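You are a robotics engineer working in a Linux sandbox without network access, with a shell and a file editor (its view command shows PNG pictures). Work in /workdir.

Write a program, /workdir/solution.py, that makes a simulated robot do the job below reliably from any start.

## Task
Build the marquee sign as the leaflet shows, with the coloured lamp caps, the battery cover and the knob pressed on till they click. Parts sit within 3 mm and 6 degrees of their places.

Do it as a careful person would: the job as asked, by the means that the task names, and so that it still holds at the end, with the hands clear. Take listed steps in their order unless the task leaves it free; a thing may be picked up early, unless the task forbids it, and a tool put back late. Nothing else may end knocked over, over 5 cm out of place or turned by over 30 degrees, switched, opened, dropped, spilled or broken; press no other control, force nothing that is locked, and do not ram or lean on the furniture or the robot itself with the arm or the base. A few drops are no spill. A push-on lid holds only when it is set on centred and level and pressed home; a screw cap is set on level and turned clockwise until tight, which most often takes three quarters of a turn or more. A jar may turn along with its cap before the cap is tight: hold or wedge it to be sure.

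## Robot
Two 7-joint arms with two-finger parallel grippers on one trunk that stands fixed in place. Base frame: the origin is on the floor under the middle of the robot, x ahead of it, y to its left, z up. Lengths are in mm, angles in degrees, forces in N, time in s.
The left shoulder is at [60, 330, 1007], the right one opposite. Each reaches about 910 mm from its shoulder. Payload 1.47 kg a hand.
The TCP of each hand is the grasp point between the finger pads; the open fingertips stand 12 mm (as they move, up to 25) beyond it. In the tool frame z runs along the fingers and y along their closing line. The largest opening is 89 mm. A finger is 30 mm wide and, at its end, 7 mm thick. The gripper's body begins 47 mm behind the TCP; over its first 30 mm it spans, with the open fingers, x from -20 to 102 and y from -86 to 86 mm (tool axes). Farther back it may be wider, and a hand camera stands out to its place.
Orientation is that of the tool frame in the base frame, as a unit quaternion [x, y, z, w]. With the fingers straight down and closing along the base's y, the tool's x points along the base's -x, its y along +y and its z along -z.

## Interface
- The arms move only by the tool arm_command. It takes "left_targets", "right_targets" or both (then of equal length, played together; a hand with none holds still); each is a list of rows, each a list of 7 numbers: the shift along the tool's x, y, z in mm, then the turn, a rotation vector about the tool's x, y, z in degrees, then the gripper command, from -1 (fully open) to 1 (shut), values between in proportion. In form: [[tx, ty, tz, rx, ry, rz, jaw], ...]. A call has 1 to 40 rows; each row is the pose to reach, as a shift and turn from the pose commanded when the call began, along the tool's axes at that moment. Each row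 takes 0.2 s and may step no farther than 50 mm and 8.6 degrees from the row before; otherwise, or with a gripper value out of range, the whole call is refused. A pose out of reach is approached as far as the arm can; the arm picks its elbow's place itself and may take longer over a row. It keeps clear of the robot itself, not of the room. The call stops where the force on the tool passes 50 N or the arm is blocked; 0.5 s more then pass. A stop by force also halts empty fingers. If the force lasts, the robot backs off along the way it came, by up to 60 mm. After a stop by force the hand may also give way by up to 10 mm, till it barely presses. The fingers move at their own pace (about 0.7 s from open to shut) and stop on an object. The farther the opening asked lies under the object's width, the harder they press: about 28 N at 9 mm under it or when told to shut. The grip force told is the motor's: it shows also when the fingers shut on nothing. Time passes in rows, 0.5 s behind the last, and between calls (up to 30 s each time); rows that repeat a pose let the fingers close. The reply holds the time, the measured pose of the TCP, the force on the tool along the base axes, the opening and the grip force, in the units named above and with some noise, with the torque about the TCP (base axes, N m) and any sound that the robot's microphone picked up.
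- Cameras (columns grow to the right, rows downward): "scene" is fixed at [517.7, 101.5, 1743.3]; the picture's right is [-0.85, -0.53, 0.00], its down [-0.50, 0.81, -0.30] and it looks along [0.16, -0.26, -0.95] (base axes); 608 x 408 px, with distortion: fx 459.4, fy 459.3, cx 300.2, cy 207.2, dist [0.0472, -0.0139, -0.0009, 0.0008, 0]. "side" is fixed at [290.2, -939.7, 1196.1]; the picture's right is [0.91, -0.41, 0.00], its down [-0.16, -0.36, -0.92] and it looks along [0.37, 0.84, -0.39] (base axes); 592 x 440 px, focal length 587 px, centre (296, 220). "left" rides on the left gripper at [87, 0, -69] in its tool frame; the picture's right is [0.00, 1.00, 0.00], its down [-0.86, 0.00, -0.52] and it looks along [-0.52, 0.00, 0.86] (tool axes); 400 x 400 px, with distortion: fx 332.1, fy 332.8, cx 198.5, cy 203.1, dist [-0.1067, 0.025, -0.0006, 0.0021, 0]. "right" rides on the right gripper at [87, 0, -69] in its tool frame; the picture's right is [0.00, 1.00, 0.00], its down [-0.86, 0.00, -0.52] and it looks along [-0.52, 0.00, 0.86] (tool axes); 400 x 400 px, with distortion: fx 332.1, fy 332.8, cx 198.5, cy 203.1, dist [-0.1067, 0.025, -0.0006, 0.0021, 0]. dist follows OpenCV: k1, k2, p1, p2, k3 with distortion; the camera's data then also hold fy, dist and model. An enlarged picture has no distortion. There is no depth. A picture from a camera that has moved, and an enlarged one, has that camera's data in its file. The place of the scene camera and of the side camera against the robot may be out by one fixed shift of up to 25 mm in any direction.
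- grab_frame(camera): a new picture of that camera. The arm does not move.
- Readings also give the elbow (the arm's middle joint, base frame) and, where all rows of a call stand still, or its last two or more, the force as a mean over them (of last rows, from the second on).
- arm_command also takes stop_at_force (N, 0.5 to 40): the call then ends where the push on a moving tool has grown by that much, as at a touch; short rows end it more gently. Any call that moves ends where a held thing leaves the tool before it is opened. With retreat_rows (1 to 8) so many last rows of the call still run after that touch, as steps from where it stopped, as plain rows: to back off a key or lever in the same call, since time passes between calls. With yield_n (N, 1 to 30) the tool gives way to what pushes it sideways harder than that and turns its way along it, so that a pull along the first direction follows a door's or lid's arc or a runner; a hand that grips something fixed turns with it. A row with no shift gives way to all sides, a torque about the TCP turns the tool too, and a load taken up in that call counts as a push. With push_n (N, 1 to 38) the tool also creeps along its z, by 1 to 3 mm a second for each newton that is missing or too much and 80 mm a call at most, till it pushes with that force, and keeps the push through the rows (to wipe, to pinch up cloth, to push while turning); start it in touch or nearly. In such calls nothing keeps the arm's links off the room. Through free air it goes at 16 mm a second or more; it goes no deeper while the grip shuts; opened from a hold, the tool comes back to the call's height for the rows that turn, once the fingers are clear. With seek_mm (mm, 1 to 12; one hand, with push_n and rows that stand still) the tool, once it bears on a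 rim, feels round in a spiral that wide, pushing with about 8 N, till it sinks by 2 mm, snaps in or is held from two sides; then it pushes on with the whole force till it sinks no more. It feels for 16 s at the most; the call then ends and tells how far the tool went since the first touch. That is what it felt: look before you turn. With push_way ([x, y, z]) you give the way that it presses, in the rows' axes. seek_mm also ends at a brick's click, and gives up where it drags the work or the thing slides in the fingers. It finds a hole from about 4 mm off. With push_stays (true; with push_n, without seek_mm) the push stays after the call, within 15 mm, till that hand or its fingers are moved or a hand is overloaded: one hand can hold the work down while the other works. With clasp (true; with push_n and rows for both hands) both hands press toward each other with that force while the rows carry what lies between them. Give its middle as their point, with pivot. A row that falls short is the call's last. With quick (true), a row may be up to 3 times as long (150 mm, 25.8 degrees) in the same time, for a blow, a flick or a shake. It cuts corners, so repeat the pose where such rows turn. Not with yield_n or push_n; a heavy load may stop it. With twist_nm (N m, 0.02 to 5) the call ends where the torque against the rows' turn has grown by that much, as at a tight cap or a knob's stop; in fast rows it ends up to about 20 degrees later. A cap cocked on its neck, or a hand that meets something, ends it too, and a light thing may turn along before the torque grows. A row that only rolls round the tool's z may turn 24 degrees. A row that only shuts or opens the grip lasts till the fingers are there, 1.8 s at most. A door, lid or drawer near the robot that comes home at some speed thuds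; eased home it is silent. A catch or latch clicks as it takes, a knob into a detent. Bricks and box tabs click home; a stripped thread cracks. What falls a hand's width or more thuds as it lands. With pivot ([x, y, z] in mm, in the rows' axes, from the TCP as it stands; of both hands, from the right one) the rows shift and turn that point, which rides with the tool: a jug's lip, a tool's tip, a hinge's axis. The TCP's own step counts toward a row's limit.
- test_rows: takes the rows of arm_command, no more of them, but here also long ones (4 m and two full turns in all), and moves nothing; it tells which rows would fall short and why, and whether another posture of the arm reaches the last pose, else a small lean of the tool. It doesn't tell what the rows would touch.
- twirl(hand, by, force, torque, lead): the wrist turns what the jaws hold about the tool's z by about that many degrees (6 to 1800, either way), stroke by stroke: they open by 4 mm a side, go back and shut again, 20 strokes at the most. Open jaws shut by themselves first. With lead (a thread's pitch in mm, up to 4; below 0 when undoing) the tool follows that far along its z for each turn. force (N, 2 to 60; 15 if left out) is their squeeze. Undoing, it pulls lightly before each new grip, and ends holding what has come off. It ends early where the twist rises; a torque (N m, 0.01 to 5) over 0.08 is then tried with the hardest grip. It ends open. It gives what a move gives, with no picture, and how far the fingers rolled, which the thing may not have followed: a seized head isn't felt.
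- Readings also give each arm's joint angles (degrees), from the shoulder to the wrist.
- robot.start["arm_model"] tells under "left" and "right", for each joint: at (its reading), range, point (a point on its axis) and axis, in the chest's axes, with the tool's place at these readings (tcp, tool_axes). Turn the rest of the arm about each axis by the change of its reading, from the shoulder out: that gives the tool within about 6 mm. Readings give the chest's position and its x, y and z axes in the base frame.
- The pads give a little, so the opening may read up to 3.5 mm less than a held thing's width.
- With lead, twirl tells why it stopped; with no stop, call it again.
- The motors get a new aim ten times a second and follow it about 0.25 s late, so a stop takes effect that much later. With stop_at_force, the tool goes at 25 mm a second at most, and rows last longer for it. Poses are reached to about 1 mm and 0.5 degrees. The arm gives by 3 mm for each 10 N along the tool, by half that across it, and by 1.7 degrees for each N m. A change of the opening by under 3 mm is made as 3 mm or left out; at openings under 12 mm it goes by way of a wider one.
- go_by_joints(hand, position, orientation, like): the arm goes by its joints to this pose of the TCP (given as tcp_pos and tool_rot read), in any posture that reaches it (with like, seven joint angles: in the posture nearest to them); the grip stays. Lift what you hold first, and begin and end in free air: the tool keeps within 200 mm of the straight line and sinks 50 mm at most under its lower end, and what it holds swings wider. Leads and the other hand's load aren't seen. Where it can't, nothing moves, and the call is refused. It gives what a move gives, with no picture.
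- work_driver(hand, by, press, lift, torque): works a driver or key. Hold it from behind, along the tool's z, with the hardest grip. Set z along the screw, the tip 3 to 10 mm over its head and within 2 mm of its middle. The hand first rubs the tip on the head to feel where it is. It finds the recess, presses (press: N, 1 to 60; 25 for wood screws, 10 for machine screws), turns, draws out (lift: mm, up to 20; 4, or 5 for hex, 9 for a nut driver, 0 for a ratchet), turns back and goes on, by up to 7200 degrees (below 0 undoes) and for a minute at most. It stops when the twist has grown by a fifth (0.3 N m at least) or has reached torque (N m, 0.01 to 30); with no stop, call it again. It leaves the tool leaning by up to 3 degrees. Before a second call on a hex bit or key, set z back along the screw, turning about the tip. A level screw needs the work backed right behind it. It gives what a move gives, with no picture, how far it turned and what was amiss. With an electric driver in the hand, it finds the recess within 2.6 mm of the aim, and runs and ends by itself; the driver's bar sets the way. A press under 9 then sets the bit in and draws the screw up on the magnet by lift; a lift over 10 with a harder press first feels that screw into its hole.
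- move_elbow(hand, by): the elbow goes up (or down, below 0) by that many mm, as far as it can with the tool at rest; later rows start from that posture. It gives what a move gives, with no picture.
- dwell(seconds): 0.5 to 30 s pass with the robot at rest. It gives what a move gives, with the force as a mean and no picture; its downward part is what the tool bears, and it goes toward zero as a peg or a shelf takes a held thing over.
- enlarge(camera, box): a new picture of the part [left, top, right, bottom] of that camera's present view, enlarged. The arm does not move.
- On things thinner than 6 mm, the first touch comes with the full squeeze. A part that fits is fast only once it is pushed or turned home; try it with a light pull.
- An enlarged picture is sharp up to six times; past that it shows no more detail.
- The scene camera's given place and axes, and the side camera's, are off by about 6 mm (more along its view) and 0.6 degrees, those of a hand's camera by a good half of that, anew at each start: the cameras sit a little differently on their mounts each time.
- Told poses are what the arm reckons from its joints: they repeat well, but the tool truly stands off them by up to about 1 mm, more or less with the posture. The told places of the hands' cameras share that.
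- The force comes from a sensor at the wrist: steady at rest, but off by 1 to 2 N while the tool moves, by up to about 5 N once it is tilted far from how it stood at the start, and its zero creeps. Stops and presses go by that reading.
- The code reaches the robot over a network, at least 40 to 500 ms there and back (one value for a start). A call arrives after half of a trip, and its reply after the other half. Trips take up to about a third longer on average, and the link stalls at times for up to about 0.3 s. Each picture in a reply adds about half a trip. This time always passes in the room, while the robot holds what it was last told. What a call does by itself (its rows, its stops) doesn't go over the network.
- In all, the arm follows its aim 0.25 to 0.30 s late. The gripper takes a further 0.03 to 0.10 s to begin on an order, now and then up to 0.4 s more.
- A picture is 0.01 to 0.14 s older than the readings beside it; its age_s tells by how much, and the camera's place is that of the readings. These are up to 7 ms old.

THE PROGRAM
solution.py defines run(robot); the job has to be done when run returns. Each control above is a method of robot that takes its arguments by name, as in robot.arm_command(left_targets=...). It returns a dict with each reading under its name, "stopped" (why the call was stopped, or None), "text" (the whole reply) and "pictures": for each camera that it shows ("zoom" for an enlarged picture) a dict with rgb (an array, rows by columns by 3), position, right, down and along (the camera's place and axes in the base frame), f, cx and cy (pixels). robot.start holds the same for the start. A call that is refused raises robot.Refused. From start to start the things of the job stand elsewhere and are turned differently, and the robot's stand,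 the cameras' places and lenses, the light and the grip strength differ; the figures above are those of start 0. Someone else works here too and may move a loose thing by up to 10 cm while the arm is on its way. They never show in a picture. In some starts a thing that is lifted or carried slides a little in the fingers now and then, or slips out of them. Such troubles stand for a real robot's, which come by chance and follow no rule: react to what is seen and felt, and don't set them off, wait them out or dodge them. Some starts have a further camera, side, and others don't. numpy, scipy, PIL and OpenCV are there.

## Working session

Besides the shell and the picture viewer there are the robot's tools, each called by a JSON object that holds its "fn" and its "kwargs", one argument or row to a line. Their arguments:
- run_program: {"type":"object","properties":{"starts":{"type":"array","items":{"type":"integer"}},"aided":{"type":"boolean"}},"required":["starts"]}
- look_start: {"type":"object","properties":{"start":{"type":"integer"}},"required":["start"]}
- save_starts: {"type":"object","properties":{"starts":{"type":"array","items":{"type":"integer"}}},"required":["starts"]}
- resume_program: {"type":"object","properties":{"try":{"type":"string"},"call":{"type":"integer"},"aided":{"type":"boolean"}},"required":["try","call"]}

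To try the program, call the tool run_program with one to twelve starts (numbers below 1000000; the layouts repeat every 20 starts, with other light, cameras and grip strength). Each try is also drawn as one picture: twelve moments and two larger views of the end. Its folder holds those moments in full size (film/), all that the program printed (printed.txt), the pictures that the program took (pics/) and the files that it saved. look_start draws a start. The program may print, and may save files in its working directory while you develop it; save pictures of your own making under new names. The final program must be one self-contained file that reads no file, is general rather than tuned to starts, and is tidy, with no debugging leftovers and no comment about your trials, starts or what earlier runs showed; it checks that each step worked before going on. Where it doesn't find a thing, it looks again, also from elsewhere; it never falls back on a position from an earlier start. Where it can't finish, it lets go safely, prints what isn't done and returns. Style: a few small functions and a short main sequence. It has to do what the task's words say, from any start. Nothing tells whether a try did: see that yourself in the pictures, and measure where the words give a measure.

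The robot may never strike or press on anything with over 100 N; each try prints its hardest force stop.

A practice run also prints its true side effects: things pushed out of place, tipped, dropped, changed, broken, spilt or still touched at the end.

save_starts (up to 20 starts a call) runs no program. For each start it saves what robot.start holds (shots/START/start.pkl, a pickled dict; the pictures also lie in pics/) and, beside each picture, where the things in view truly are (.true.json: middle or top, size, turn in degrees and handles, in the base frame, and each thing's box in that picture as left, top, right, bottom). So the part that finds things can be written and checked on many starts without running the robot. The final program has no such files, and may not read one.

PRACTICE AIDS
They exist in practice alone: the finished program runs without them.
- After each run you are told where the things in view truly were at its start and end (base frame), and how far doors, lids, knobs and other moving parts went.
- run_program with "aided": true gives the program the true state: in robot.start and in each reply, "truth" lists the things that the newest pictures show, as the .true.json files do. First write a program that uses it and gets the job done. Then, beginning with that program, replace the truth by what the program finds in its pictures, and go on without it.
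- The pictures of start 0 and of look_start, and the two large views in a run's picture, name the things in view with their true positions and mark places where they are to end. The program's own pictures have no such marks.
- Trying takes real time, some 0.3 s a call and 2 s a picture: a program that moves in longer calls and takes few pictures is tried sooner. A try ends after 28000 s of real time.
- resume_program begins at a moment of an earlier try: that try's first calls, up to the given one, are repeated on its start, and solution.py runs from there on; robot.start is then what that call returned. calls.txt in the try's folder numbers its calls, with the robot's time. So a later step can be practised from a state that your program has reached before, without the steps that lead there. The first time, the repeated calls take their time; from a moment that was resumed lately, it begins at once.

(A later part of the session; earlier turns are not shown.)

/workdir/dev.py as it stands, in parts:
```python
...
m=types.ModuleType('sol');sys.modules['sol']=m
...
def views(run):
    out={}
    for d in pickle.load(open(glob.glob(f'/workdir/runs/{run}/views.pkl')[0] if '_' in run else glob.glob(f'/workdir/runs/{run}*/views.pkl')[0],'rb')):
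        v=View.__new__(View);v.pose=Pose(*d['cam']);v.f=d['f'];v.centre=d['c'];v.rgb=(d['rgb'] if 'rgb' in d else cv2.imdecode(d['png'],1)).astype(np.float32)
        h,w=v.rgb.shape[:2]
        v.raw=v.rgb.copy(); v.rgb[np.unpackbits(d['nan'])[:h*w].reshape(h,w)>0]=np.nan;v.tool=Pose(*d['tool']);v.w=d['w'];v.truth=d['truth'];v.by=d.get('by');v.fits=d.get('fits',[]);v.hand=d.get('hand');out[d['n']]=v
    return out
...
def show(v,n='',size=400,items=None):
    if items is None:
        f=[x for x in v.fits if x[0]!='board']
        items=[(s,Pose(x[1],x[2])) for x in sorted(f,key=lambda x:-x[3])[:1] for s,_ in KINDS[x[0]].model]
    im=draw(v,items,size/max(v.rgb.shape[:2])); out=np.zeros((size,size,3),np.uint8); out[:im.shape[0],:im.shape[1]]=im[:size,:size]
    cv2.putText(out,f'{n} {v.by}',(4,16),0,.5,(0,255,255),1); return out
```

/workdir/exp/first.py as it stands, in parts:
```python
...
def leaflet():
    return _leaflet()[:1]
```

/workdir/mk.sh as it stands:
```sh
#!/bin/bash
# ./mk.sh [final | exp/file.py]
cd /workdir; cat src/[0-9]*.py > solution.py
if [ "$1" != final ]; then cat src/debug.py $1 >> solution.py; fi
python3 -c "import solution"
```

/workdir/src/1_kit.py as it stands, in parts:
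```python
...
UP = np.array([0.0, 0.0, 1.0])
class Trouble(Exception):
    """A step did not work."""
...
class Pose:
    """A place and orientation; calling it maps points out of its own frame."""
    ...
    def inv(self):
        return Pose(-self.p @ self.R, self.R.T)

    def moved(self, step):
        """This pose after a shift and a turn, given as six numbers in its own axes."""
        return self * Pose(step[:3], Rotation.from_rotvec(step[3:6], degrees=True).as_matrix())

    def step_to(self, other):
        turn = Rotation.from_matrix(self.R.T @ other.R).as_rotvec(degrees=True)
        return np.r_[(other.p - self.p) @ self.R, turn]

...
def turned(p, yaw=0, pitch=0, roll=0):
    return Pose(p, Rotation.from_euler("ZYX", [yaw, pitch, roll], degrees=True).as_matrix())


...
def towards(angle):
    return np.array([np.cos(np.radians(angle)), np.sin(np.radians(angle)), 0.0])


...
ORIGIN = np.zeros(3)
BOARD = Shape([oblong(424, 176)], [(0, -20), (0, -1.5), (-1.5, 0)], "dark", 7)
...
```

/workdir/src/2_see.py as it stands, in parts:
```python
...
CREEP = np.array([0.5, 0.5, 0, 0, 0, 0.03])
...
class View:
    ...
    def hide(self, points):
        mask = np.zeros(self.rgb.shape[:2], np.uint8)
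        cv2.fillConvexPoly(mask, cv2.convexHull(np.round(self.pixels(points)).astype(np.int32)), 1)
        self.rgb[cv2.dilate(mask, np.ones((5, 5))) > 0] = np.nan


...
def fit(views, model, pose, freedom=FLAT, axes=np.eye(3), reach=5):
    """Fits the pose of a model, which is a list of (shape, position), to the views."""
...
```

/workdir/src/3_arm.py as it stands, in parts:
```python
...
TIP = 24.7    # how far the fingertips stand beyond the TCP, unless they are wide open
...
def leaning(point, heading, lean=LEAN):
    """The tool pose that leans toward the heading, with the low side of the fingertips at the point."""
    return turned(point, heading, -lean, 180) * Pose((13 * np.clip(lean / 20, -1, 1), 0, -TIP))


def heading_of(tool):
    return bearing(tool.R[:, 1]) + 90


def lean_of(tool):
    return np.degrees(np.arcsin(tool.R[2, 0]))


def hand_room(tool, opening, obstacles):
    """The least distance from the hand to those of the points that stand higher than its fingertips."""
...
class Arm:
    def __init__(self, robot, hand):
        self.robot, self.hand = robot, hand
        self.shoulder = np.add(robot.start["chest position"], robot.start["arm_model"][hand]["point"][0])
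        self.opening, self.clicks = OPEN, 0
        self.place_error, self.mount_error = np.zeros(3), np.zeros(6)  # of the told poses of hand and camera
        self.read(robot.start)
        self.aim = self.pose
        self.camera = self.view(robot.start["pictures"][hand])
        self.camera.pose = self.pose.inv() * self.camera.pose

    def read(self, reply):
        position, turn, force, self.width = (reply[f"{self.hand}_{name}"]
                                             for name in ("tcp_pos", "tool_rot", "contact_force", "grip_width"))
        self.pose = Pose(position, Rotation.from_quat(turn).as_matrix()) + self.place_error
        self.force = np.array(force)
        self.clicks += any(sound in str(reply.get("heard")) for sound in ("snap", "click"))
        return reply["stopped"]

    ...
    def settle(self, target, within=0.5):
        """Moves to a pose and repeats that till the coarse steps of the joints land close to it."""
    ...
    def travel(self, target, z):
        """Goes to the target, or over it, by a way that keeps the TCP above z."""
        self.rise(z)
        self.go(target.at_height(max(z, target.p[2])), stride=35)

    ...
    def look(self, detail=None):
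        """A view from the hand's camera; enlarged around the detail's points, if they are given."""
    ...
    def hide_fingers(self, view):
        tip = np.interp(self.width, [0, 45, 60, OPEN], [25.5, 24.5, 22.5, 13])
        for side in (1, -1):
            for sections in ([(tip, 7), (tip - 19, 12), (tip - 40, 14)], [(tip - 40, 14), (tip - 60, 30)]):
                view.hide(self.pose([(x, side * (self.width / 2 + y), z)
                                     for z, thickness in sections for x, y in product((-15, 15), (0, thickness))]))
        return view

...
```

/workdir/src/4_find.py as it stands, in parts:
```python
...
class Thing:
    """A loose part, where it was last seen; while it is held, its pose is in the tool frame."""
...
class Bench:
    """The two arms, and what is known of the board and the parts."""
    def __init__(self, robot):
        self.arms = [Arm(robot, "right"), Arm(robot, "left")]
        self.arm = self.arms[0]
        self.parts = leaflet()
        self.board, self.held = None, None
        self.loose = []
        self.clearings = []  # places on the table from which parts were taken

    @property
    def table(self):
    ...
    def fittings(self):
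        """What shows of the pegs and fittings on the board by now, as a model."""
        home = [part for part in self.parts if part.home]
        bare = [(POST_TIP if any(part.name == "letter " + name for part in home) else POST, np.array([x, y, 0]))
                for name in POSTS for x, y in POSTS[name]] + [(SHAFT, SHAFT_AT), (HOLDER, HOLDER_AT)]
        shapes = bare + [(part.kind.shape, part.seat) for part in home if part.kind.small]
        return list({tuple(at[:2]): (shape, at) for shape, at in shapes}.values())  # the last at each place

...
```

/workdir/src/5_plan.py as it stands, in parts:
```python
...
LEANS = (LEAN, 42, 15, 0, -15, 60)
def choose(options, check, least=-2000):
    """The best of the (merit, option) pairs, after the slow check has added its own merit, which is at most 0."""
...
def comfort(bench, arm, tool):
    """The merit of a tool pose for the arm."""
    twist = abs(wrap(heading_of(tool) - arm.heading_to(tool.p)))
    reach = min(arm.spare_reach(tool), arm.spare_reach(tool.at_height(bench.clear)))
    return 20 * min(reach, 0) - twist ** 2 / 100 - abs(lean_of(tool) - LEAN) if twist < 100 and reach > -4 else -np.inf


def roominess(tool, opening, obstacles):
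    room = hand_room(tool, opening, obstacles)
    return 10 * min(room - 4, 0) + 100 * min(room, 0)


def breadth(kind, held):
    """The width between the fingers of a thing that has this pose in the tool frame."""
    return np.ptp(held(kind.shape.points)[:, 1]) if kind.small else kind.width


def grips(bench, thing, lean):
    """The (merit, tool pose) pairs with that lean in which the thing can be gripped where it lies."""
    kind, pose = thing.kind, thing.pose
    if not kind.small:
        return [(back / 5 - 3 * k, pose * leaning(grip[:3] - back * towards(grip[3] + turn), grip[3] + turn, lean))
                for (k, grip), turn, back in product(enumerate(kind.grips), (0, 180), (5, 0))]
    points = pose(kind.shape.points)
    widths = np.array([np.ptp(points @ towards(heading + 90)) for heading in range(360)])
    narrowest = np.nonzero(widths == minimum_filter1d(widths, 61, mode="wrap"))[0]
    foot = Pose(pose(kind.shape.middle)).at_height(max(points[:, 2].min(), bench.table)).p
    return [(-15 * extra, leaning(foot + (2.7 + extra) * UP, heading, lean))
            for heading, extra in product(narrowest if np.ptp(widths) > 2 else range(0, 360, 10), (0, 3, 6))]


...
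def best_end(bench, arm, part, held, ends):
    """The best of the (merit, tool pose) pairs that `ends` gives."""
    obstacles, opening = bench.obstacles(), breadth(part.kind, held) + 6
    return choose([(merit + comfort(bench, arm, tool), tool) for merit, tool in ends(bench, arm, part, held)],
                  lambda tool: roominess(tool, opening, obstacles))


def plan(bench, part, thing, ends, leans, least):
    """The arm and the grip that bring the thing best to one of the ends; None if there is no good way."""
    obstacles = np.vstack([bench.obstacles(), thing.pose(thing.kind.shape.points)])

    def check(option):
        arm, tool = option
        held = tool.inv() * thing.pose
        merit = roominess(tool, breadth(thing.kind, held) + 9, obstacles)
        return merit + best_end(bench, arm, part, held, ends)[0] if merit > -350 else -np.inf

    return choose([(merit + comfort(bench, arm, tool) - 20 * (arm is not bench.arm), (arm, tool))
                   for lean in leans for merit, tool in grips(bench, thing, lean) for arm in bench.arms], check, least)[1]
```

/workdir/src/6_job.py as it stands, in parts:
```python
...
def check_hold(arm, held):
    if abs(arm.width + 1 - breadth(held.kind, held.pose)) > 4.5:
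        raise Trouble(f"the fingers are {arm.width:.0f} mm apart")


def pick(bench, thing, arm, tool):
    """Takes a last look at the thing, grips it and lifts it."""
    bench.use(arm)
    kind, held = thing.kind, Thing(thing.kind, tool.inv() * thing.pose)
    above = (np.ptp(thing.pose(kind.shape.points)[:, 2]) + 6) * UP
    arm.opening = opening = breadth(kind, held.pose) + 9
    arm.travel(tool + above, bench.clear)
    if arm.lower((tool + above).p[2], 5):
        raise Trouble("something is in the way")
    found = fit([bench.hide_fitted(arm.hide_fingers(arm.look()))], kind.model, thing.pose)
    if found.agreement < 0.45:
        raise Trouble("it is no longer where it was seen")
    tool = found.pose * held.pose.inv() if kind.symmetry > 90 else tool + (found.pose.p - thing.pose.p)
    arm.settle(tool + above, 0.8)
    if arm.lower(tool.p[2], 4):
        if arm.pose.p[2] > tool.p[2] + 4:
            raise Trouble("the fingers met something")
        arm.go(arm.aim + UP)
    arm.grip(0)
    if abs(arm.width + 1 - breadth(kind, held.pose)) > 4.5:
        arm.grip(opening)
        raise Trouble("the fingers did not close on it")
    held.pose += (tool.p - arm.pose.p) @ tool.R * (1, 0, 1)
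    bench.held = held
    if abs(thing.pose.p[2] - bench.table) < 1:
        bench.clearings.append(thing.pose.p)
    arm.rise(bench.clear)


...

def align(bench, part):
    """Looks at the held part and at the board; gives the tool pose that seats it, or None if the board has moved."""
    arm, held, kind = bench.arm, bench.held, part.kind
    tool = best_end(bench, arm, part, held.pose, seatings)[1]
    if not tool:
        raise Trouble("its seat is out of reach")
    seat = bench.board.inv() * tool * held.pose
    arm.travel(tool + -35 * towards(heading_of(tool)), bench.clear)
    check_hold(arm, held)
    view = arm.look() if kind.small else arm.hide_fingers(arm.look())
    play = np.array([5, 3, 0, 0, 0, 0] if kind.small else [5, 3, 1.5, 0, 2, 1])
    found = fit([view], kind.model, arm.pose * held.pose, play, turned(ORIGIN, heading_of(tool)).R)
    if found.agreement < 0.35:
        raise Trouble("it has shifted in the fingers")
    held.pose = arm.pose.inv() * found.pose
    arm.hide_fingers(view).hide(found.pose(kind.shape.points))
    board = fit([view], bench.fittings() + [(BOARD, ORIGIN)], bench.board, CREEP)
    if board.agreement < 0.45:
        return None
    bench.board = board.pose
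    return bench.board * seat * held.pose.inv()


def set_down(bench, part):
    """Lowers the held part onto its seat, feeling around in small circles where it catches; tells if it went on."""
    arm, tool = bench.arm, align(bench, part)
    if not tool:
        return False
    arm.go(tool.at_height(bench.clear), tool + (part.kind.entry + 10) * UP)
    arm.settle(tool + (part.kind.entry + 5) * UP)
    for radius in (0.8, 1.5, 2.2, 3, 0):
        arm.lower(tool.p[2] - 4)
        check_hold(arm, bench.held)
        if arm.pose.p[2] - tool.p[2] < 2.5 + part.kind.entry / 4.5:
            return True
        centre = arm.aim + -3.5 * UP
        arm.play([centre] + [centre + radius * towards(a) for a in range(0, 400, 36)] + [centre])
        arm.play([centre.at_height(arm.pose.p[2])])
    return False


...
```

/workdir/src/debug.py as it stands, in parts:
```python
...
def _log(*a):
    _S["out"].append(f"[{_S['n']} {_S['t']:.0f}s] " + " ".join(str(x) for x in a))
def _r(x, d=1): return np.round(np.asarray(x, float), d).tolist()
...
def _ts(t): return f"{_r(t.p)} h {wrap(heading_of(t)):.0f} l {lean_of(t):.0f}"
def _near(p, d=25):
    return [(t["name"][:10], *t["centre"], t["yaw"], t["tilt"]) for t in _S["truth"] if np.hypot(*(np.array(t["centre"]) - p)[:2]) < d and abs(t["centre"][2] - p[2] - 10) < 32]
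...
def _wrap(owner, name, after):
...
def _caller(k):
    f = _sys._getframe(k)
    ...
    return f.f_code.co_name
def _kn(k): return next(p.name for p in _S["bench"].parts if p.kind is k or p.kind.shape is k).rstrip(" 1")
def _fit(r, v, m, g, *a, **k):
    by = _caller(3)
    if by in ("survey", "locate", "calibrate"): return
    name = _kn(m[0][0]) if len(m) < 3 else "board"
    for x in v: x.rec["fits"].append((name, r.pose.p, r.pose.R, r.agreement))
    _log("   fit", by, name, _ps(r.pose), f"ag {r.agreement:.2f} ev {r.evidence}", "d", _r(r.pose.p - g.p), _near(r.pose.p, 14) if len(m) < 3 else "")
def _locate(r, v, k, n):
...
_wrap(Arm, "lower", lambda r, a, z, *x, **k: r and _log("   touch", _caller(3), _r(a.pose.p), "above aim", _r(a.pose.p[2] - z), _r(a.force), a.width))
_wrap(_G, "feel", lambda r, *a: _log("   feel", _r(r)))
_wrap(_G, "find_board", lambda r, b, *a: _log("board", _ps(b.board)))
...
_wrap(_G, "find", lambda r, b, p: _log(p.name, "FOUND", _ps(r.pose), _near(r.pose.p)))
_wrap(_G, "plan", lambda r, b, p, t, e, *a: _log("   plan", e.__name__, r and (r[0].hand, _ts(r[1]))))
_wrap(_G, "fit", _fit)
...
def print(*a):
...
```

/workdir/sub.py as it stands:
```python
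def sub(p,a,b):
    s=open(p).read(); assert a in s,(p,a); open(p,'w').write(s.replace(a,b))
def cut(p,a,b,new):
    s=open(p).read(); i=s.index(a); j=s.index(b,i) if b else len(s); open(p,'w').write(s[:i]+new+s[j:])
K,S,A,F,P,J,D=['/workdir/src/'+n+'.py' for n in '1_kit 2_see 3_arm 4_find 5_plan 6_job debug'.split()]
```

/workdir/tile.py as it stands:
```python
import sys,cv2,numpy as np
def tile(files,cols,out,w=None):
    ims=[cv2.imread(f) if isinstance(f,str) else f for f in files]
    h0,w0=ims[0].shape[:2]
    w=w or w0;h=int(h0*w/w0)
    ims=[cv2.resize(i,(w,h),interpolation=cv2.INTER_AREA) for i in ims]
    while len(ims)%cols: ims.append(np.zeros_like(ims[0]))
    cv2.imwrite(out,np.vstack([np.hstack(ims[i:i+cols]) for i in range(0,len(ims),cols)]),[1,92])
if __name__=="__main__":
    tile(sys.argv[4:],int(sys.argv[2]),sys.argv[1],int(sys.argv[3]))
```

```bash
cd /workdir && cat > e.py <<'EOF'
from sub import *
sub(D,'name = _kn(m[0][0]) if len(m) < 3 else "board"','name = _kn(m[0][0]) if len(m) < 4 else "board"')
sub(D,'_near(r.pose.p, 14) if len(m) < 3 else ""','_near(r.pose.p, 14) if len(m) < 4 else ""')
sub(D,'_wrap(_G, "feel"','''_wrap(Arm, "play", lambda r, a, *x, **k: _caller(3) == "press" and _log("   press aim", _r(a.aim.p), "at", _r(a.pose.p), "F", _r(a.force), "lean", _r(lean_of(a.pose))))
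_wrap(_G, "feel"''')
# failed grips are remembered
sub(F,'''        self.clearings = []  # places on the table from which parts were taken
''','''        self.clearings = []  # places on the table from which parts were taken
        self.misses = []     # tool poses at which a grip has failed
''')
sub(P,'''        merit = roominess(tool, breadth(thing.kind, held) + 9, obstacles)
        return merit + best_end(bench, arm, part, held, ends)[0] if merit > -350 else -np.inf

    return choose([(merit + comfort(bench, arm, tool) - 20 * (arm is not bench.arm), (arm, tool))
                   for lean in leans for merit, tool in grips(bench, thing, lean) for arm in bench.arms], check, least)[1]
''','''        merit = roominess(tool, breadth(thing.kind, held) + 9, obstacles)
        merit -= 120 * sum(np.linalg.norm(tool.step_to(miss)) < 15 for miss in bench.misses)
        return merit + best_end(bench, arm, part, held, ends)[0] if merit > -350 else -np.inf

    options = [(merit + comfort(bench, arm, tool) - 20 * (arm is not bench.arm), (arm, tool))
               for lean in leans for merit, tool in grips(bench, thing, lean) for arm in bench.arms]
    return choose(options, check, least)[1]
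''')
EOF
python3 e.py; cat dev.py; cat t10.py | head -40
```

```text
import pickle,sys,types,glob
import numpy as np
np.set_printoptions(precision=2,suppress=True,linewidth=170)
m=types.ModuleType('sol');sys.modules['sol']=m
exec(compile(''.join(open(f).read() for f in sorted(glob.glob('/workdir/src/[0-9]*.py'))),'sol','exec'),m.__dict__)
from sol import *
def mkview(c,e=np.zeros(6)):
    T=Pose(c['p'],Rotation.from_quat(c['quat']).as_matrix())
    cam=Pose(c['position'],Rotation.from_matrix(np.c_[c['right'],c['down'],c['along']]).as_matrix())
    return View(c,Pose(cam.p+T.R@e[:3],Rotation.from_rotvec(T.R@e[3:],degrees=True).as_matrix()@cam.R))
def draw(v,items,s=2):
    im=cv2.resize(np.nan_to_num(v.rgb[...,::-1],nan=90).clip(0,255).astype(np.uint8),None,fx=s,fy=s,interpolation=cv2.INTER_CUBIC)
    for sh,pose in items:
        for p in v.pixels(pose(sh.rim(pose.inv()(v.pose.p))[0])): cv2.circle(im,tuple(np.round(p*s+(s-1)/2).astype(int).tolist()),1,(0,255,0),-1)
    return im
def views(run):
    out={}
    for d in pickle.load(open(glob.glob(f'/workdir/runs/{run}/views.pkl')[0] if '_' in run else glob.glob(f'/workdir/runs/{run}*/views.pkl')[0],'rb')):
        v=View.__new__(View);v.pose=Pose(*d['cam']);v.f=d['f'];v.centre=d['c'];v.rgb=(d['rgb'] if 'rgb' in d else cv2.imdecode(d['png'],1)).astype(np.float32)
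        h,w=v.rgb.shape[:2]
        v.raw=v.rgb.copy(); v.rgb[np.unpackbits(d['nan'])[:h*w].reshape(h,w)>0]=np.nan;v.tool=Pose(*d['tool']);v.w=d['w'];v.truth=d['truth'];v.by=d.get('by');v.fits=d.get('fits',[]);v.hand=d.get('hand');out[d['n']]=v
    return out
KINDS={p.name.rstrip(' 1'):p.kind for p in leaflet() if p.name[-1] not in '2345'}
def show(v,n='',size=400,items=None):
    if items is None:
        f=[x for x in v.fits if x[0]!='board']
        items=[(s,Pose(x[1],x[2])) for x in sorted(f,key=lambda x:-x[3])[:1] for s,_ in KINDS[x[0]].model]
    im=draw(v,items,size/max(v.rgb.shape[:2])); out=np.zeros((size,size,3),np.uint8); out[:im.shape[0],:im.shape[1]]=im[:size,:size]
    cv2.putText(out,f'{n} {v.by}',(4,16),0,.5,(0,255,255),1); return out
from dev import *
import time
bad=0;tot=0
for s in (4,6,7,8,9,10):
    r=f'012_start{s}'; z=pickle.load(open(f'runs/{r}/states.pkl','rb'))[0]['board'][0][2]-20
    V=[(n,v) for n,v in views(r).items() if v.by=='inspect']
    for (_,a),(n,b) in zip(V[::2],V[1::2]):
        if a.f>400: continue
        mid=(a.pose.p+b.pose.p)/2
        t=min([t for t in b.truth if t['name'].startswith('letter')],key=lambda t:apart(t['centre'],mid),default=None)
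        if not t or apart(t['centre'],mid)>50 or np.isnan(b.colours(np.array([[t['centre']]]))).any(): continue
        k=KINDS['letter '+t['name'][-1].upper()]; t0=time.time()
        g=locate([a,b],k,Pose(mid).at_height(z).p); tot+=1
        if g.agreement<.7 or apart(g.pose.p,t['centre'])>3: bad+=1; print(r,n,t['name'],t['centre'],t['yaw'],g.pose.p,round(bearing(g.pose.R[:,0])),round(tilt(g.pose)),round(g.agreement,2))
print(bad,tot,time.time()-t0)
```

```bash
cd /workdir && cat sv.py; python3 sv.py 3 500 015_start11:140:150
```

```text
from dev import *
import tile
# sv.py run from to [cols size]  (several run:from:to allowed)
ims=[]
for a in sys.argv[3:]:
    r,lo,hi=a.split(':')
    ims+=[show(v,n,int(sys.argv[2])) for n,v in views(r).items() if int(lo)<=n<=int(hi)]
tile.tile(ims,int(sys.argv[1]),'v/a.jpg')
```

View /workdir/v/a.jpg

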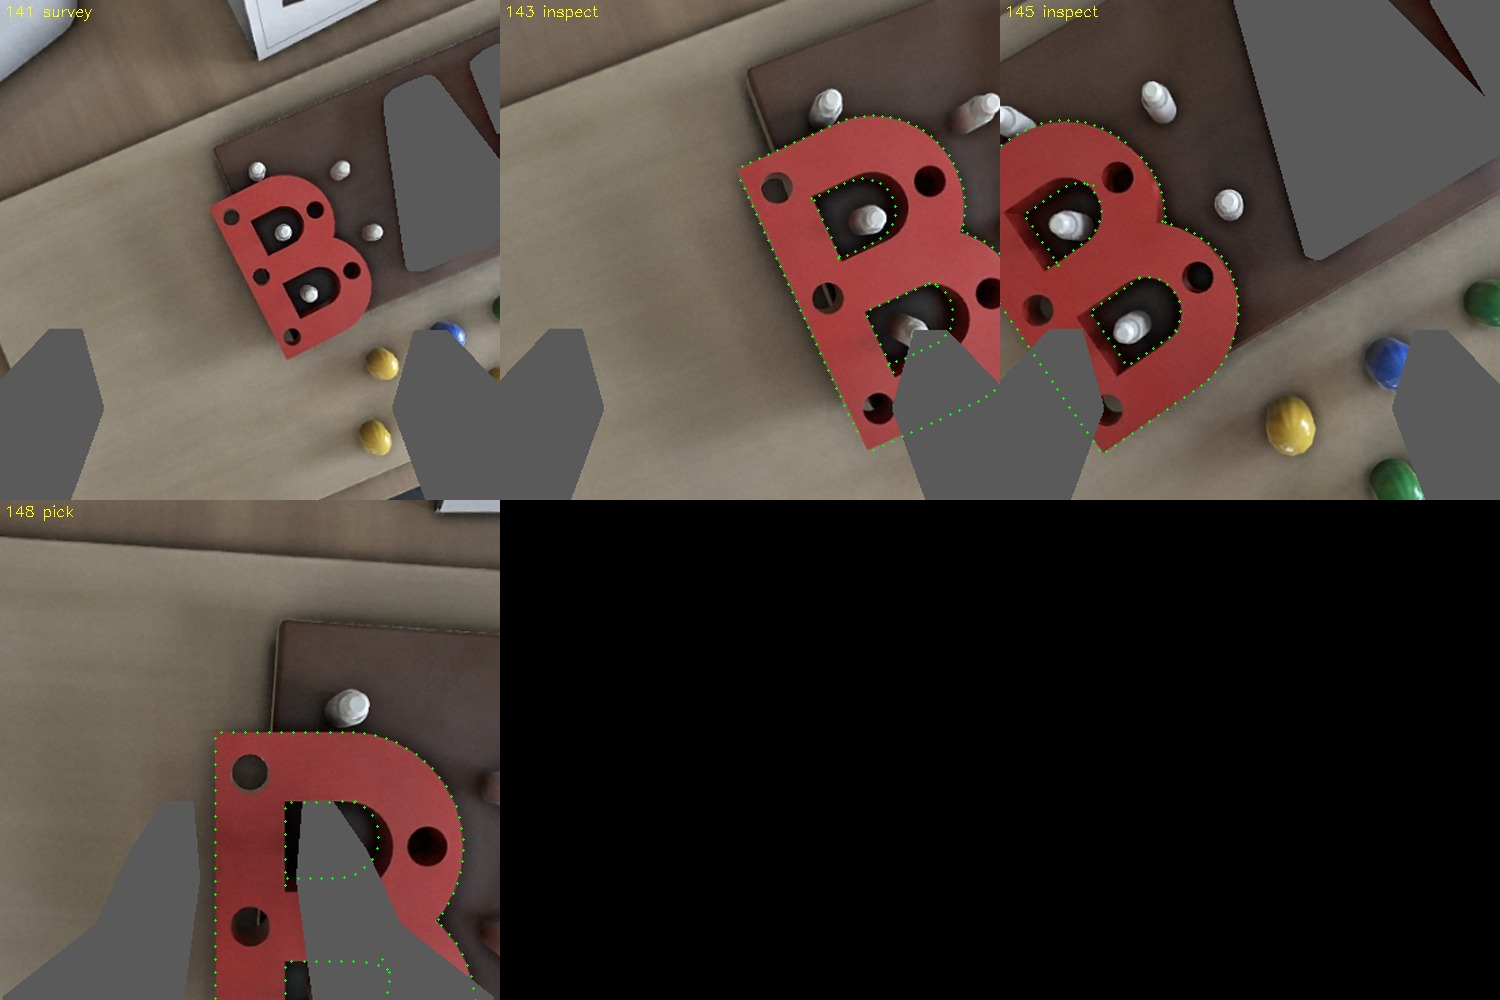

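```bash
cd /workdir && cat > e.py <<'EOF'
from sub import *
sub(P,'''        return [(back / 5 - 3 * k, pose * leaning(grip[:3] - back * towards(grip[3] + turn), grip[3] + turn, lean))
                for (k, grip), turn, back in product(enumerate(kind.grips), (0, 180), (5, 0))]
''','''        return [(back / 5 - 3 * k - 15 * extra,
                 pose * leaning(point + extra * UP - back * towards(heading + turn), heading + turn, lean))
                for (k, (*point, heading)), turn, back, extra
                in product(enumerate(kind.grips), (0, 180), (5, 0), (0, 3))]
''')
cut(P,'def plan(',None,'''def plan(bench, part, thing, ends, leans, least):
    """The arm, tool pose and opening of the grip that brings the thing best to one of the ends, if there is one."""
    obstacles = np.vstack([bench.obstacles(), thing.pose(thing.kind.shape.points)])

    def check(option):
        arm, tool, opening = option
        misses = sum(np.linalg.norm(tool.step_to(miss)) < 15 for miss in bench.misses)
        merit = roominess(tool, opening, obstacles) - 80 * misses
        return merit + best_end(bench, arm, part, tool.inv() * thing.pose, ends)[0] if merit > -500 else -np.inf

    options = []
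    for lean, arm in product(leans, bench.arms):
        for merit, tool in grips(bench, thing, lean):
            merit += comfort(bench, arm, tool) - 20 * (arm is not bench.arm)
            width = breadth(thing.kind, tool.inv() * thing.pose)
            options += [(merit, (arm, tool, width + 9)), (merit - 50, (arm, tool, width + 4.5))]
    return choose(options, check, least)[1]


''')
sub(J,'def pick(bench, thing, arm, tool):','def pick(bench, thing, arm, tool, opening):')
sub(J,'arm.opening = opening = breadth(kind, held.pose) + 9','arm.opening = opening')
sub(J,'''    arm.settle(tool + above, 0.8)
''','''    arm.settle(tool + above, 0.8)
    bench.misses.append(tool)
''')
sub(J,'''    held.pose += (tool.p - arm.pose.p)''','''    bench.misses.pop()
    held.pose += (tool.p - arm.pose.p)''')
sub(D,'r and (r[0].hand, _ts(r[1]))','r and (r[0].hand, _ts(r[1]), _r(r[2]))')
EOF
python3 e.py; cat > t12.py <<'EOF'
from dev import *
import time
class R: start=pickle.load(open('shots/0/start.pkl','rb'))
b=Bench(R)
s=pickle.load(open('runs/015_start11/states.pkl','rb'))[-1]
b.board=Pose(*s['board']); b.clearings=s['clearings']; b.arm=b.arms[1]
for p,h in zip(b.parts,s['home']): p.home=h
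b.parts[1].home=True
part=b.parts[2]; th=Thing(part.kind,turned((739.3,0.2,763.2),-85.9))
for k in range(8):
    t=time.time()
    g=plan(b,part,th,seatings,LEANS[:2],-250); d=bool(g)
    g=g or plan(b,part,th,restings,LEANS,-1200)
    if not g: print(None); break
    obs=np.vstack([b.obstacles(), th.pose(th.kind.shape.points)])
    print(d,g[0].hand,th.pose.inv()(g[1]((0,0,TIP))),round(heading_of(g[1])),round(lean_of(g[1])),g[2],round(hand_room(g[1],g[2],obs),1),round(time.time()-t,1))
    b.misses.append(g[1])
EOF
python3 t12.py
```

```text
True left [-33.3   33.84  12.2 ] 4 31 33.3 1.6 0.0
True left [-33.3  -21.56  12.2 ] 4 31 28.8 0.4 0.0
True left [-33.3   33.84  12.2 ] 4 31 33.3 1.6 0.0
True left [-33.3  -21.56  12.2 ] 4 31 28.8 0.4 0.1
True left [-33.3   33.84  12.2 ] 4 31 33.3 1.6 0.1
False left [-33.3   34.2   19.76] 4 60 33.3 -0.7 0.9
False left [-33.3  -21.56  12.2 ] 4 31 28.8 0.4 1.0
False left [-33.3   33.84  12.2 ] 4 31 33.3 1.6 1.0
```

```bash
cd /workdir && cat > e.py <<'EOF'
from sub import *
sub(P,'misses = sum(np.linalg.norm(tool.step_to(miss)) < 15 for miss in bench.misses)','misses = sum(np.linalg.norm(tool.step_to(pose)) < 15 and abs(opening - gap) < 2 for pose, gap in bench.misses)')
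sub(J,'bench.misses.append(tool)','bench.misses.append((tool, opening))')
sub(F,'# tool poses at which a grip has failed','# tool pose and opening of each grip that has failed')
sub('t12.py','b.misses.append(g[1])','b.misses.append(g[1:])')
EOF
python3 e.py; python3 t12.py; cat t11.py; python3 t11.py 015 | head -80
```

```text
True left [-33.3   33.84  12.2 ] 4 31 33.3 1.6 0.0
True left [-33.3   33.84  12.2 ] 4 31 28.8 1.6 0.0
True left [-33.3  -21.56  12.2 ] 4 31 28.8 0.4 0.0
True left [-33.3   33.84  12.2 ] 4 31 33.3 1.6 0.1
True left [-33.3   33.84  12.2 ] 4 31 28.8 1.6 0.1
True left [-33.3  -21.56  12.2 ] 4 31 28.8 0.4 0.1
True left [-33.3   33.84  12.2 ] 4 31 33.3 1.6 0.1
True left [-33.3   33.84  12.2 ] 4 31 28.8 1.6 0.1
from dev import *
import re
P=leaflet()
for r in sorted(glob.glob(f'runs/{sys.argv[1]}_*')):
    i=0;T=[];out=[];V=views(r[5:])
    for l in open(r+'/log.txt'):
        if 'fit align' in l: T=[];n=int(l[1:].split()[0])
        if 'touch set_down' in l:
            a=re.findall(r'\[([^\]]*)\]',l); T.append((np.array(eval(a[1])),np.array(eval(a[2]))))
        if ' DONE ' in l:
            if len(T)>2:
                v=V[n]; h=v.tool.inv()*Pose(*v.fits[0][1:3]); b=Pose(*v.fits[1][1:3]); ax=turned(ORIGIN,heading_of(v.tool)).R
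                plan=b(P[i].seat)-v.tool.R@h.p if P[i].kind.small else (b*Pose(P[i].seat)*h.inv()).p
                out.append(f"{P[i].name[-7:]} n{len(T)} first{((T[0][0]-plan)@ax)[:2].round(1)} last{((T[-1][0]-plan)@ax)[:2].round(1)} F{((T[-1][1]-T[0][1])@ax)[:2].round(1)}")
            i+=1
    print(r[9:],'\n   '.join(['']+out))
start11 
start12 
   ry pack n4 first[ 0.2 -0.1] last[ 0.1 -0.9] F[ 1.  -1.6]
   y cover n4 first[ 0.2 -0. ] last[ 0.  -0.8] F[ 1.  -1.5]
start13 
   etter A n4 first[ 0.8 -0.4] last[1.4 1.3] F[4.2 0.2]
   etter B n4 first[ 0.4 -0.8] last[0.3 0.4] F[0.4 1.4]
   w cap 1 n3 first[0.8 0.4] last[0.5 0.4] F[0.  1.1]
   w cap 4 n3 first[0.5 0. ] last[0.7 0. ] F[-0.3 -0.4]
   ry pack n3 first[0.3 0.1] last[-0.  -0.2] F[-0.3 -0.5]
   y cover n4 first[ 0.1 -0.3] last[ 0.8 -0.9] F[ 0.7 -2.4]
start14 
   y cover n3 first[ 0.1 -0. ] last[-0.1 -0.5] F[ 0.2 -1.4]
start15 
start16 
   n cap 1 n3 first[-0.3  0.1] last[-0.3  0.1] F[-0.6  0.6]
   ry pack n3 first[ 0.7 -0.3] last[0.2 0.5] F[-0.5 -0.2]
   y cover n3 first[ 0.2 -0.1] last[ 0.5 -0.5] F[ 0.7 -1.9]
   knob n4 first[0.3 0.2] last[ 0.  -0.1] F[-0.3  0.1]
start7 
   etter B n5 first[ 0.8 -0.1] last[0.3 0.8] F[-1.1  1.6]
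start8 
   etter B n4 first[0.  0.1] last[0.5 0.9] F[-0.3  1.5]
```

```bash
cd /workdir && cat > t13.py <<'EOF'
from dev import *
import re
P=leaflet()
for r in sorted(glob.glob(f'runs/{sys.argv[1]}_*')):
    i=0;out=[];V=views(r[5:]);k=0
    for l in open(r+'/log.txt'):
        if 'fit align' in l: n=int(l[1:].split()[0]);k=0
        k+='touch set_down' in l
        if ' DONE ' in l:
            v=V[n]; h=v.tool.inv()*Pose(*v.fits[0][1:3])
            if P[i].kind.small: out.append(f"{P[i].name[0]}{v.hand[0].upper()}{h(P[i].kind.shape.middle)[1]:+.1f}/{k}")
            i+=1
    print(r[9:],' '.join(out))
EOF
python3 t13.py 015
```

```text
start11 
start12 yL+0.6/1 yL+0.6/2 yL+0.6/1 yL+0.6/1 yR+1.0/1 gR+0.9/1 gR+0.9/1 gR+0.8/1 gR+0.8/1 bR+1.4/1 bR+0.8/2 bR+0.8/1 bR+0.8/1 bR+0.7/4 bR+1.9/4 kR+0.7/2
start13 yL-0.1/3 yL-0.1/2 yL-0.1/2 yL-0.1/3 yR+0.1/1 gR-0.1/1 gR-0.0/2 gR+0.2/1 gR+0.0/1 bR+0.3/1 bR+0.0/1 bR+0.0/1 bR+0.1/1 bR+0.2/3 bR+1.2/4 kR+0.1/1
start14 yL+0.5/1 yL+0.5/1 yL+0.7/2 yL+0.6/2 yL+0.7/1 gR+0.1/1 gR+0.2/1 gR+0.3/1 gR+0.3/1 bR+0.5/1 bR+0.3/1 bR+0.1/1 bR+0.3/1 bR+0.2/1 bR+1.4/3 kR+0.2/2
start15 yL+0.7/1 yL+0.7/1 yL+0.7/1 yL+0.6/1 yR+0.3/1 gR+0.2/1 gR+0.2/1 gR+0.4/1 gR+0.3/1 bR+0.3/1 bR+0.2/1 bR+0.2/1 bR+0.3/1 bR+0.4/2 bR+0.7/1 kR+0.2/1
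start16 yL+1.8/2 yL+0.5/2 yL+0.5/2 yL+0.5/2 yL+0.7/2 gR+0.0/3 gR+0.2/1 gR+0.3/1 gR+0.2/1 bR+0.3/1 bR+0.2/1 bR+0.2/1 bR+0.1/1 bR+0.2/3 bR+1.3/3 kR+0.1/4
start7 yL-0.6/2 yL-0.6/2 yL-0.6/2 yL-0.6/2 yL-0.6/2 gR+0.0/2 gR+0.0/1 gR+0.2/2 gR+0.1/1 bR+0.1/2 bR+0.0/2 bR+0.2/2 bR+0.1/1 bR+0.0/2 bR+1.1/2 kR+0.2/1
start8 yL-0.1/1 yL-0.1/2 yL-0.0/1 yL-0.1/1 yR+0.7/1 gR+0.4/1 gR+0.3/1 gR+0.5/1 gR+0.5/1 bR+0.7/1 bR+0.6/2 bR+0.4/1 bR+0.5/1 bR+0.5/1 bR+1.6/2 kR+0.5/1
```

```bash
cd /workdir && for f in runs/015_*/log.txt; do echo $f; grep "fit align" $f | awk 'NR%2==0' | head -12 | sed -E 's/.* ag ([0-9.]+) ev (-?[0-9]+) d \[(.*), (.*), .*\].*/\1|\2|\3,\4/' | tr '\n' ' '; echo; done; python3 sv.py 4 400 015_start7:60:200 >/dev/null; python3 - <<'EOF'
from dev import *
import tile
ims=[]
for r in ('015_start7','015_start8'):
    V=[(n,v) for n,v in views(r).items() if v.by=='align'][:4]
    ims+=[show(v,n,450,[]) for n,v in V]
tile.tile(ims,4,'v/a.jpg')
EOF
```

```text
runs/015_start11/log.txt
0.93|96|-0.0,0.6 0.81|61|-0.2,-0.2 
runs/015_start12/log.txt
0.91|94|0.0,0.3 0.89|87|0.4,-0.1 1.00|20|0.0,-1.1 0.88|82|-0.6,0.3 0.90|139|0.7,0.1 0.85|154|-0.7,0.5 0.94|193|0.6,-0.2 0.90|248|-0.8,-0.4 0.81|92|-0.2,0.7 0.93|227|0.0,-0.1 0.94|292|0.0,-0.0 0.95|240|0.4,-0.2 
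runs/015_start13/log.txt
0.95|98|-0.3,-0.0 0.86|69|0.4,0.3 0.90|17|0.0,-0.9 0.84|74|-1.2,0.4 0.86|125|-0.5,0.2 0.87|161|-0.3,0.0 0.87|167|0.3,0.4 0.89|242|-2.2,-0.4 0.81|108|0.1,0.6 0.92|230|0.2,0.0 0.91|273|-0.0,-0.2 0.93|302|0.0,-0.1 
runs/015_start14/log.txt
0.91|93|0.5,0.1 0.88|73|-0.7,0.1 0.65|7|-0.1,-1.1 0.81|68|-0.3,0.3 0.90|141|0.6,0.1 0.86|157|-0.5,-0.0 0.89|174|0.5,0.3 0.95|230|0.1,-0.0 0.92|140|-0.1,-0.1 0.92|229|0.5,0.0 0.92|278|0.2,0.0 0.93|232|-0.3,0.1 
runs/015_start15/log.txt
0.92|105|0.2,0.3 0.81|62|-0.2,-0.1 0.90|17|-0.1,-1.2 0.80|64|-0.6,0.2 0.91|145|0.3,-0.0 0.89|169|-0.3,0.2 0.92|190|0.5,0.4 0.97|285|0.7,-0.1 0.90|143|-0.1,-0.2 0.96|231|-0.1,0.5 0.91|342|0.5,-0.1 0.97|242|-0.6,0.1 
runs/015_start16/log.txt
0.92|89|-0.0,0.7 0.86|71|0.3,-0.1 1.00|20|-0.0,-1.6 0.81|68|-0.5,-0.1 0.92|149|0.7,0.3 0.87|156|-0.8,0.2 0.92|203|1.3,0.0 0.96|257|-0.4,0.2 0.91|131|0.4,-0.2 0.93|228|0.0,0.5 0.90|253|0.4,0.2 0.97|241|-0.4,0.4 
runs/015_start7/log.txt
0.93|93|-0.0,1.0 0.87|72|0.1,-1.3 0.95|19|-0.1,-1.2 0.88|82|-0.9,0.8 0.90|134|0.4,-0.6 0.89|167|-0.6,0.5 0.89|165|0.1,-0.4 0.95|253|0.4,0.1 0.91|125|-0.4,0.3 0.91|216|0.3,0.6 0.91|262|0.0,-0.5 0.94|230|0.0,-0.3 
runs/015_start8/log.txt
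0.91|97|-0.0,0.3 0.87|66|0.1,0.2 0.95|19|-0.1,-1.8 0.91|86|-1.2,0.7 0.94|142|0.2,-0.4 0.91|176|-0.8,0.7 0.92|181|0.5,-0.5 0.92|267|2.1,-0.1 0.77|80|-0.3,-0.2 0.87|199|0.1,0.7 0.92|273|0.3,-0.1 0.94|230|-0.2,-0.1 
```

View /workdir/v/a.jpg

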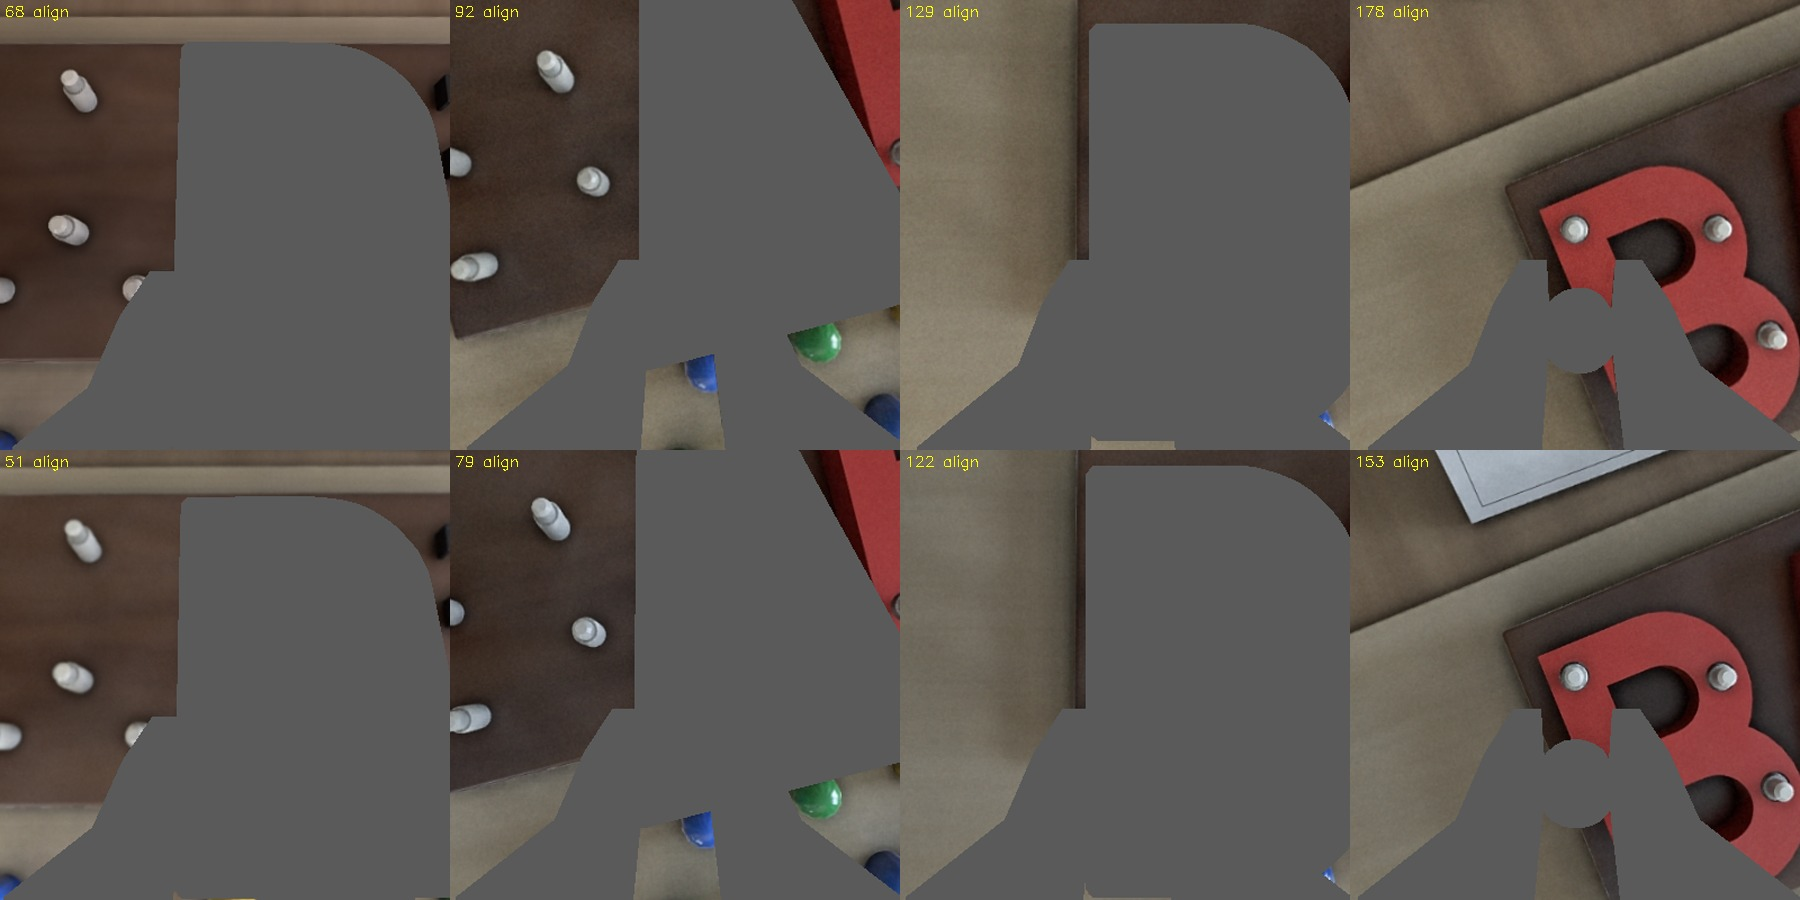

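```bash
cd /workdir && cat > e.py <<'EOF'
from sub import *
cut(J,'def align(','def set_down(','''def gauge_hold(arm, held):
    """Looks at how the part sits in the fingers; gives the view with the part and the fingers blanked."""
    kind = held.kind
    check_hold(arm, held)
    view = arm.look() if kind.small else arm.hide_fingers(arm.look())
    play = np.array([5, 3, 0, 0, 0, 0] if kind.small else [5, 3, 1.5, 0, 2, 1])
    found = fit([view], kind.model, arm.pose * held.pose, play, turned(ORIGIN, heading_of(arm.pose)).R)
    if found.agreement < 0.35:
        raise Trouble("it has shifted in the fingers")
    held.pose = arm.pose.inv() * found.pose
    if kind.small:  # the jaws centre them all alike
        arm.centres.append(held.pose(kind.shape.middle)[1])
        held.pose += (0, np.median(arm.centres) - arm.centres[-1], 0)
    arm.hide_fingers(view).hide(found.pose(kind.shape.points))
    return view


def align(bench, part):
    """Looks past the held part at the board; gives the tool pose that seats it, or None if the board has moved."""
    arm, held = bench.arm, bench.held
    tool = best_end(bench, arm, part, held.pose, seatings)[1]
    if not tool:
        raise Trouble("its seat is out of reach")
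    seat = bench.board.inv() * tool * held.pose
    arm.travel(tool * Pose((0, 1.4 * held.pose.p[1], 0)) + -35 * towards(heading_of(tool)), bench.clear)
    board = fit([gauge_hold(arm, held)], bench.fittings() + [(BOARD, ORIGIN)], bench.board, CREEP)
    if board.agreement < 0.45:
        return None
    bench.board = board.pose
    return bench.board * seat * held.pose.inv()


''')
sub(A,'''        self.read(robot.start)
''','''        self.centres = []  # where held parts were seen along the jaws' closing line
        self.read(robot.start)
''')
sub(D,'_log("   fit", by, name,','_log("   fit", by.replace("gauge_hold", "align"), name,')
EOF
python3 e.py; cat > exp/four.py <<'EOF'


_leaflet = leaflet
def leaflet():
    return _leaflet()[2:6] + _leaflet()[-1:]
EOF
./mk.sh exp/four.py
```

```text
(no output)
```

{"fn": "run_program", "kwargs": {
  "starts": [7,13],
  "aided": true
}}

```text
start 7: the program ran to its end; ended at 373 s after 205 calls; force stops 0; side effects: none; picture: runs/016_start7/film.png
truly, at the start (base frame, mm): walnut back board middle [763.0, -180.0, 766.0], turned -90.0 degrees; letter b middle [795.0, 119.0, 752.0], turned -90.0 degrees; letter a middle [627.0, 120.0, 752.0], turned -90.0 degrees; letter r middle [795.0, -484.0, 752.0], turned -90.0 degrees; battery pack middle [660.0, -445.0, 753.0], turned -90.0 degrees; yellow lamp cap middle [571.0, 0.0, 756.0], turned -90.0 degrees; yellow lamp cap middle [571.0, -300.0, 756.0], turned -90.0 degrees; yellow lamp cap middle [627.0, -210.0, 756.0], turned -90.0 degrees; yellow lamp cap middle [571.0, -120.0, 756.0], turned -90.0 degrees; yellow lamp cap middle [627.0, -30.0, 756.0], turned -90.0 degrees; green lamp cap middle [627.0, -330.0, 756.0], turned -90.0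 degrees; green lamp cap middle [571.0, -240.0, 756.0], turned -90.0 degrees; green lamp cap middle [627.0, -150.0, 756.0], turned -90.0 degrees; green lamp cap middle [571.0, -60.0, 756.0], turned -90.0 degrees; blue lamp cap middle [571.0, -360.0, 756.0], turned -90.0 degrees; blue lamp cap middle [627.0, -270.0, 756.0], turned -90.0 degrees
truly, at the end (base frame, mm): walnut back board middle [763.0, -180.0, 766.0], turned -90.0 degrees; letter b middle [762.0, -29.0, 772.0], turned -90.0 degrees; letter a middle [627.0, 120.0, 752.0], turned -90.0 degrees; letter r middle [795.0, -484.0, 752.0], turned -90.0 degrees; battery pack middle [660.0, -445.0, 753.0], turned -90.0 degrees; yellow lamp cap middle [763.0, 6.0, 793.0], turned -82.0 degrees; yellow lamp cap middle [571.0, -300.0, 756.0], turned -90.0 degrees; yellow lamp cap middle [791.0, -56.0, 793.0], turned -81.0 degrees; yellow lamp cap middle [571.0, -120.0, 756.0], turned -90.0 degrees; yellow lamp cap middle [816.0, 6.0, 793.0], turned -82.0 degrees; green lamp cap middle [627.0, -330.0, 756.0], turned -90.0 degrees; green lamp cap middle [571.0, -240.0, 756.0], turned -90.0 degrees; green lamp cap middle [627.0, -150.0, 756.0], turned -90.0 degrees; green lamp cap middle [571.0, -60.0, 756.0], turned -90.0 degrees; blue lamp cap middle [571.0, -360.0, 756.0], turned -90.0 degrees; blue lamp cap middle [627.0, -270.0, 756.0], turned -90.0 degrees
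The sign is built.

start 13: the program ran to its end; ended at 369 s after 221 calls; force stops 0; side effects: none; picture: runs/016_start13/film.png
truly, at the start (base frame, mm): walnut back board middle [763.0, -180.0, 766.0], turned -90.0 degrees; letter b middle [795.0, 119.0, 752.0], turned -90.0 degrees; letter a middle [627.0, 120.0, 752.0], turned -90.0 degrees; letter r middle [795.0, -484.0, 752.0], turned -90.0 degrees; battery pack middle [660.0, -445.0, 753.0], turned -90.0 degrees; yellow lamp cap middle [571.0, 0.0, 756.0], turned -90.0 degrees; yellow lamp cap middle [571.0, -300.0, 756.0], turned -90.0 degrees; yellow lamp cap middle [627.0, -210.0, 756.0], turned -90.0 degrees; yellow lamp cap middle [571.0, -120.0, 756.0], turned -90.0 degrees; yellow lamp cap middle [627.0, -30.0, 756.0], turned -90.0 degrees; green lamp cap middle [627.0, -330.0, 756.0], turned -90.0 degrees; green lamp cap middle [571.0, -240.0, 756.0], turned -90.0 degrees; green lamp cap middle [627.0, -150.0, 756.0], turned -90.0 degrees; green lamp cap middle [571.0, -60.0, 756.0], turned -90.0 degrees; blue lamp cap middle [571.0, -360.0, 756.0], turned -90.0 degrees; blue lamp cap middle [627.0, -270.0, 756.0], turned -90.0 degrees
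truly, at the end (base frame, mm): walnut back board middle [760.0, -180.0, 766.0], turned -89.0 degrees; letter b middle [758.0, -28.0, 772.0], turned -89.0 degrees; letter a middle [627.0, 120.0, 752.0], turned -90.0 degrees; letter r middle [795.0, -484.0, 752.0], turned -90.0 degrees; battery pack middle [660.0, -445.0, 753.0], turned -90.0 degrees; yellow lamp cap middle [757.0, 6.0, 793.0], turned -82.0 degrees; yellow lamp cap middle [571.0, -300.0, 756.0], turned -90.0 degrees; yellow lamp cap middle [786.0, -55.0, 793.0], turned -75.0 degrees; yellow lamp cap middle [571.0, -120.0, 756.0], turned -90.0 degrees; yellow lamp cap middle [810.0, 7.0, 793.0], turned -87.0 degrees; green lamp cap middle [627.0, -330.0, 756.0], turned -90.0 degrees; green lamp cap middle [571.0, -240.0, 756.0], turned -90.0 degrees; green lamp cap middle [627.0, -150.0, 756.0], turned -90.0 degrees; green lamp cap middle [571.0, -60.0, 756.0], turned -90.0 degrees; blue lamp cap middle [571.0, -360.0, 756.0], turned -90.0 degrees; blue lamp cap middle [627.0, -270.0, 756.0], turned -90.0 degrees
The sign is built.
```

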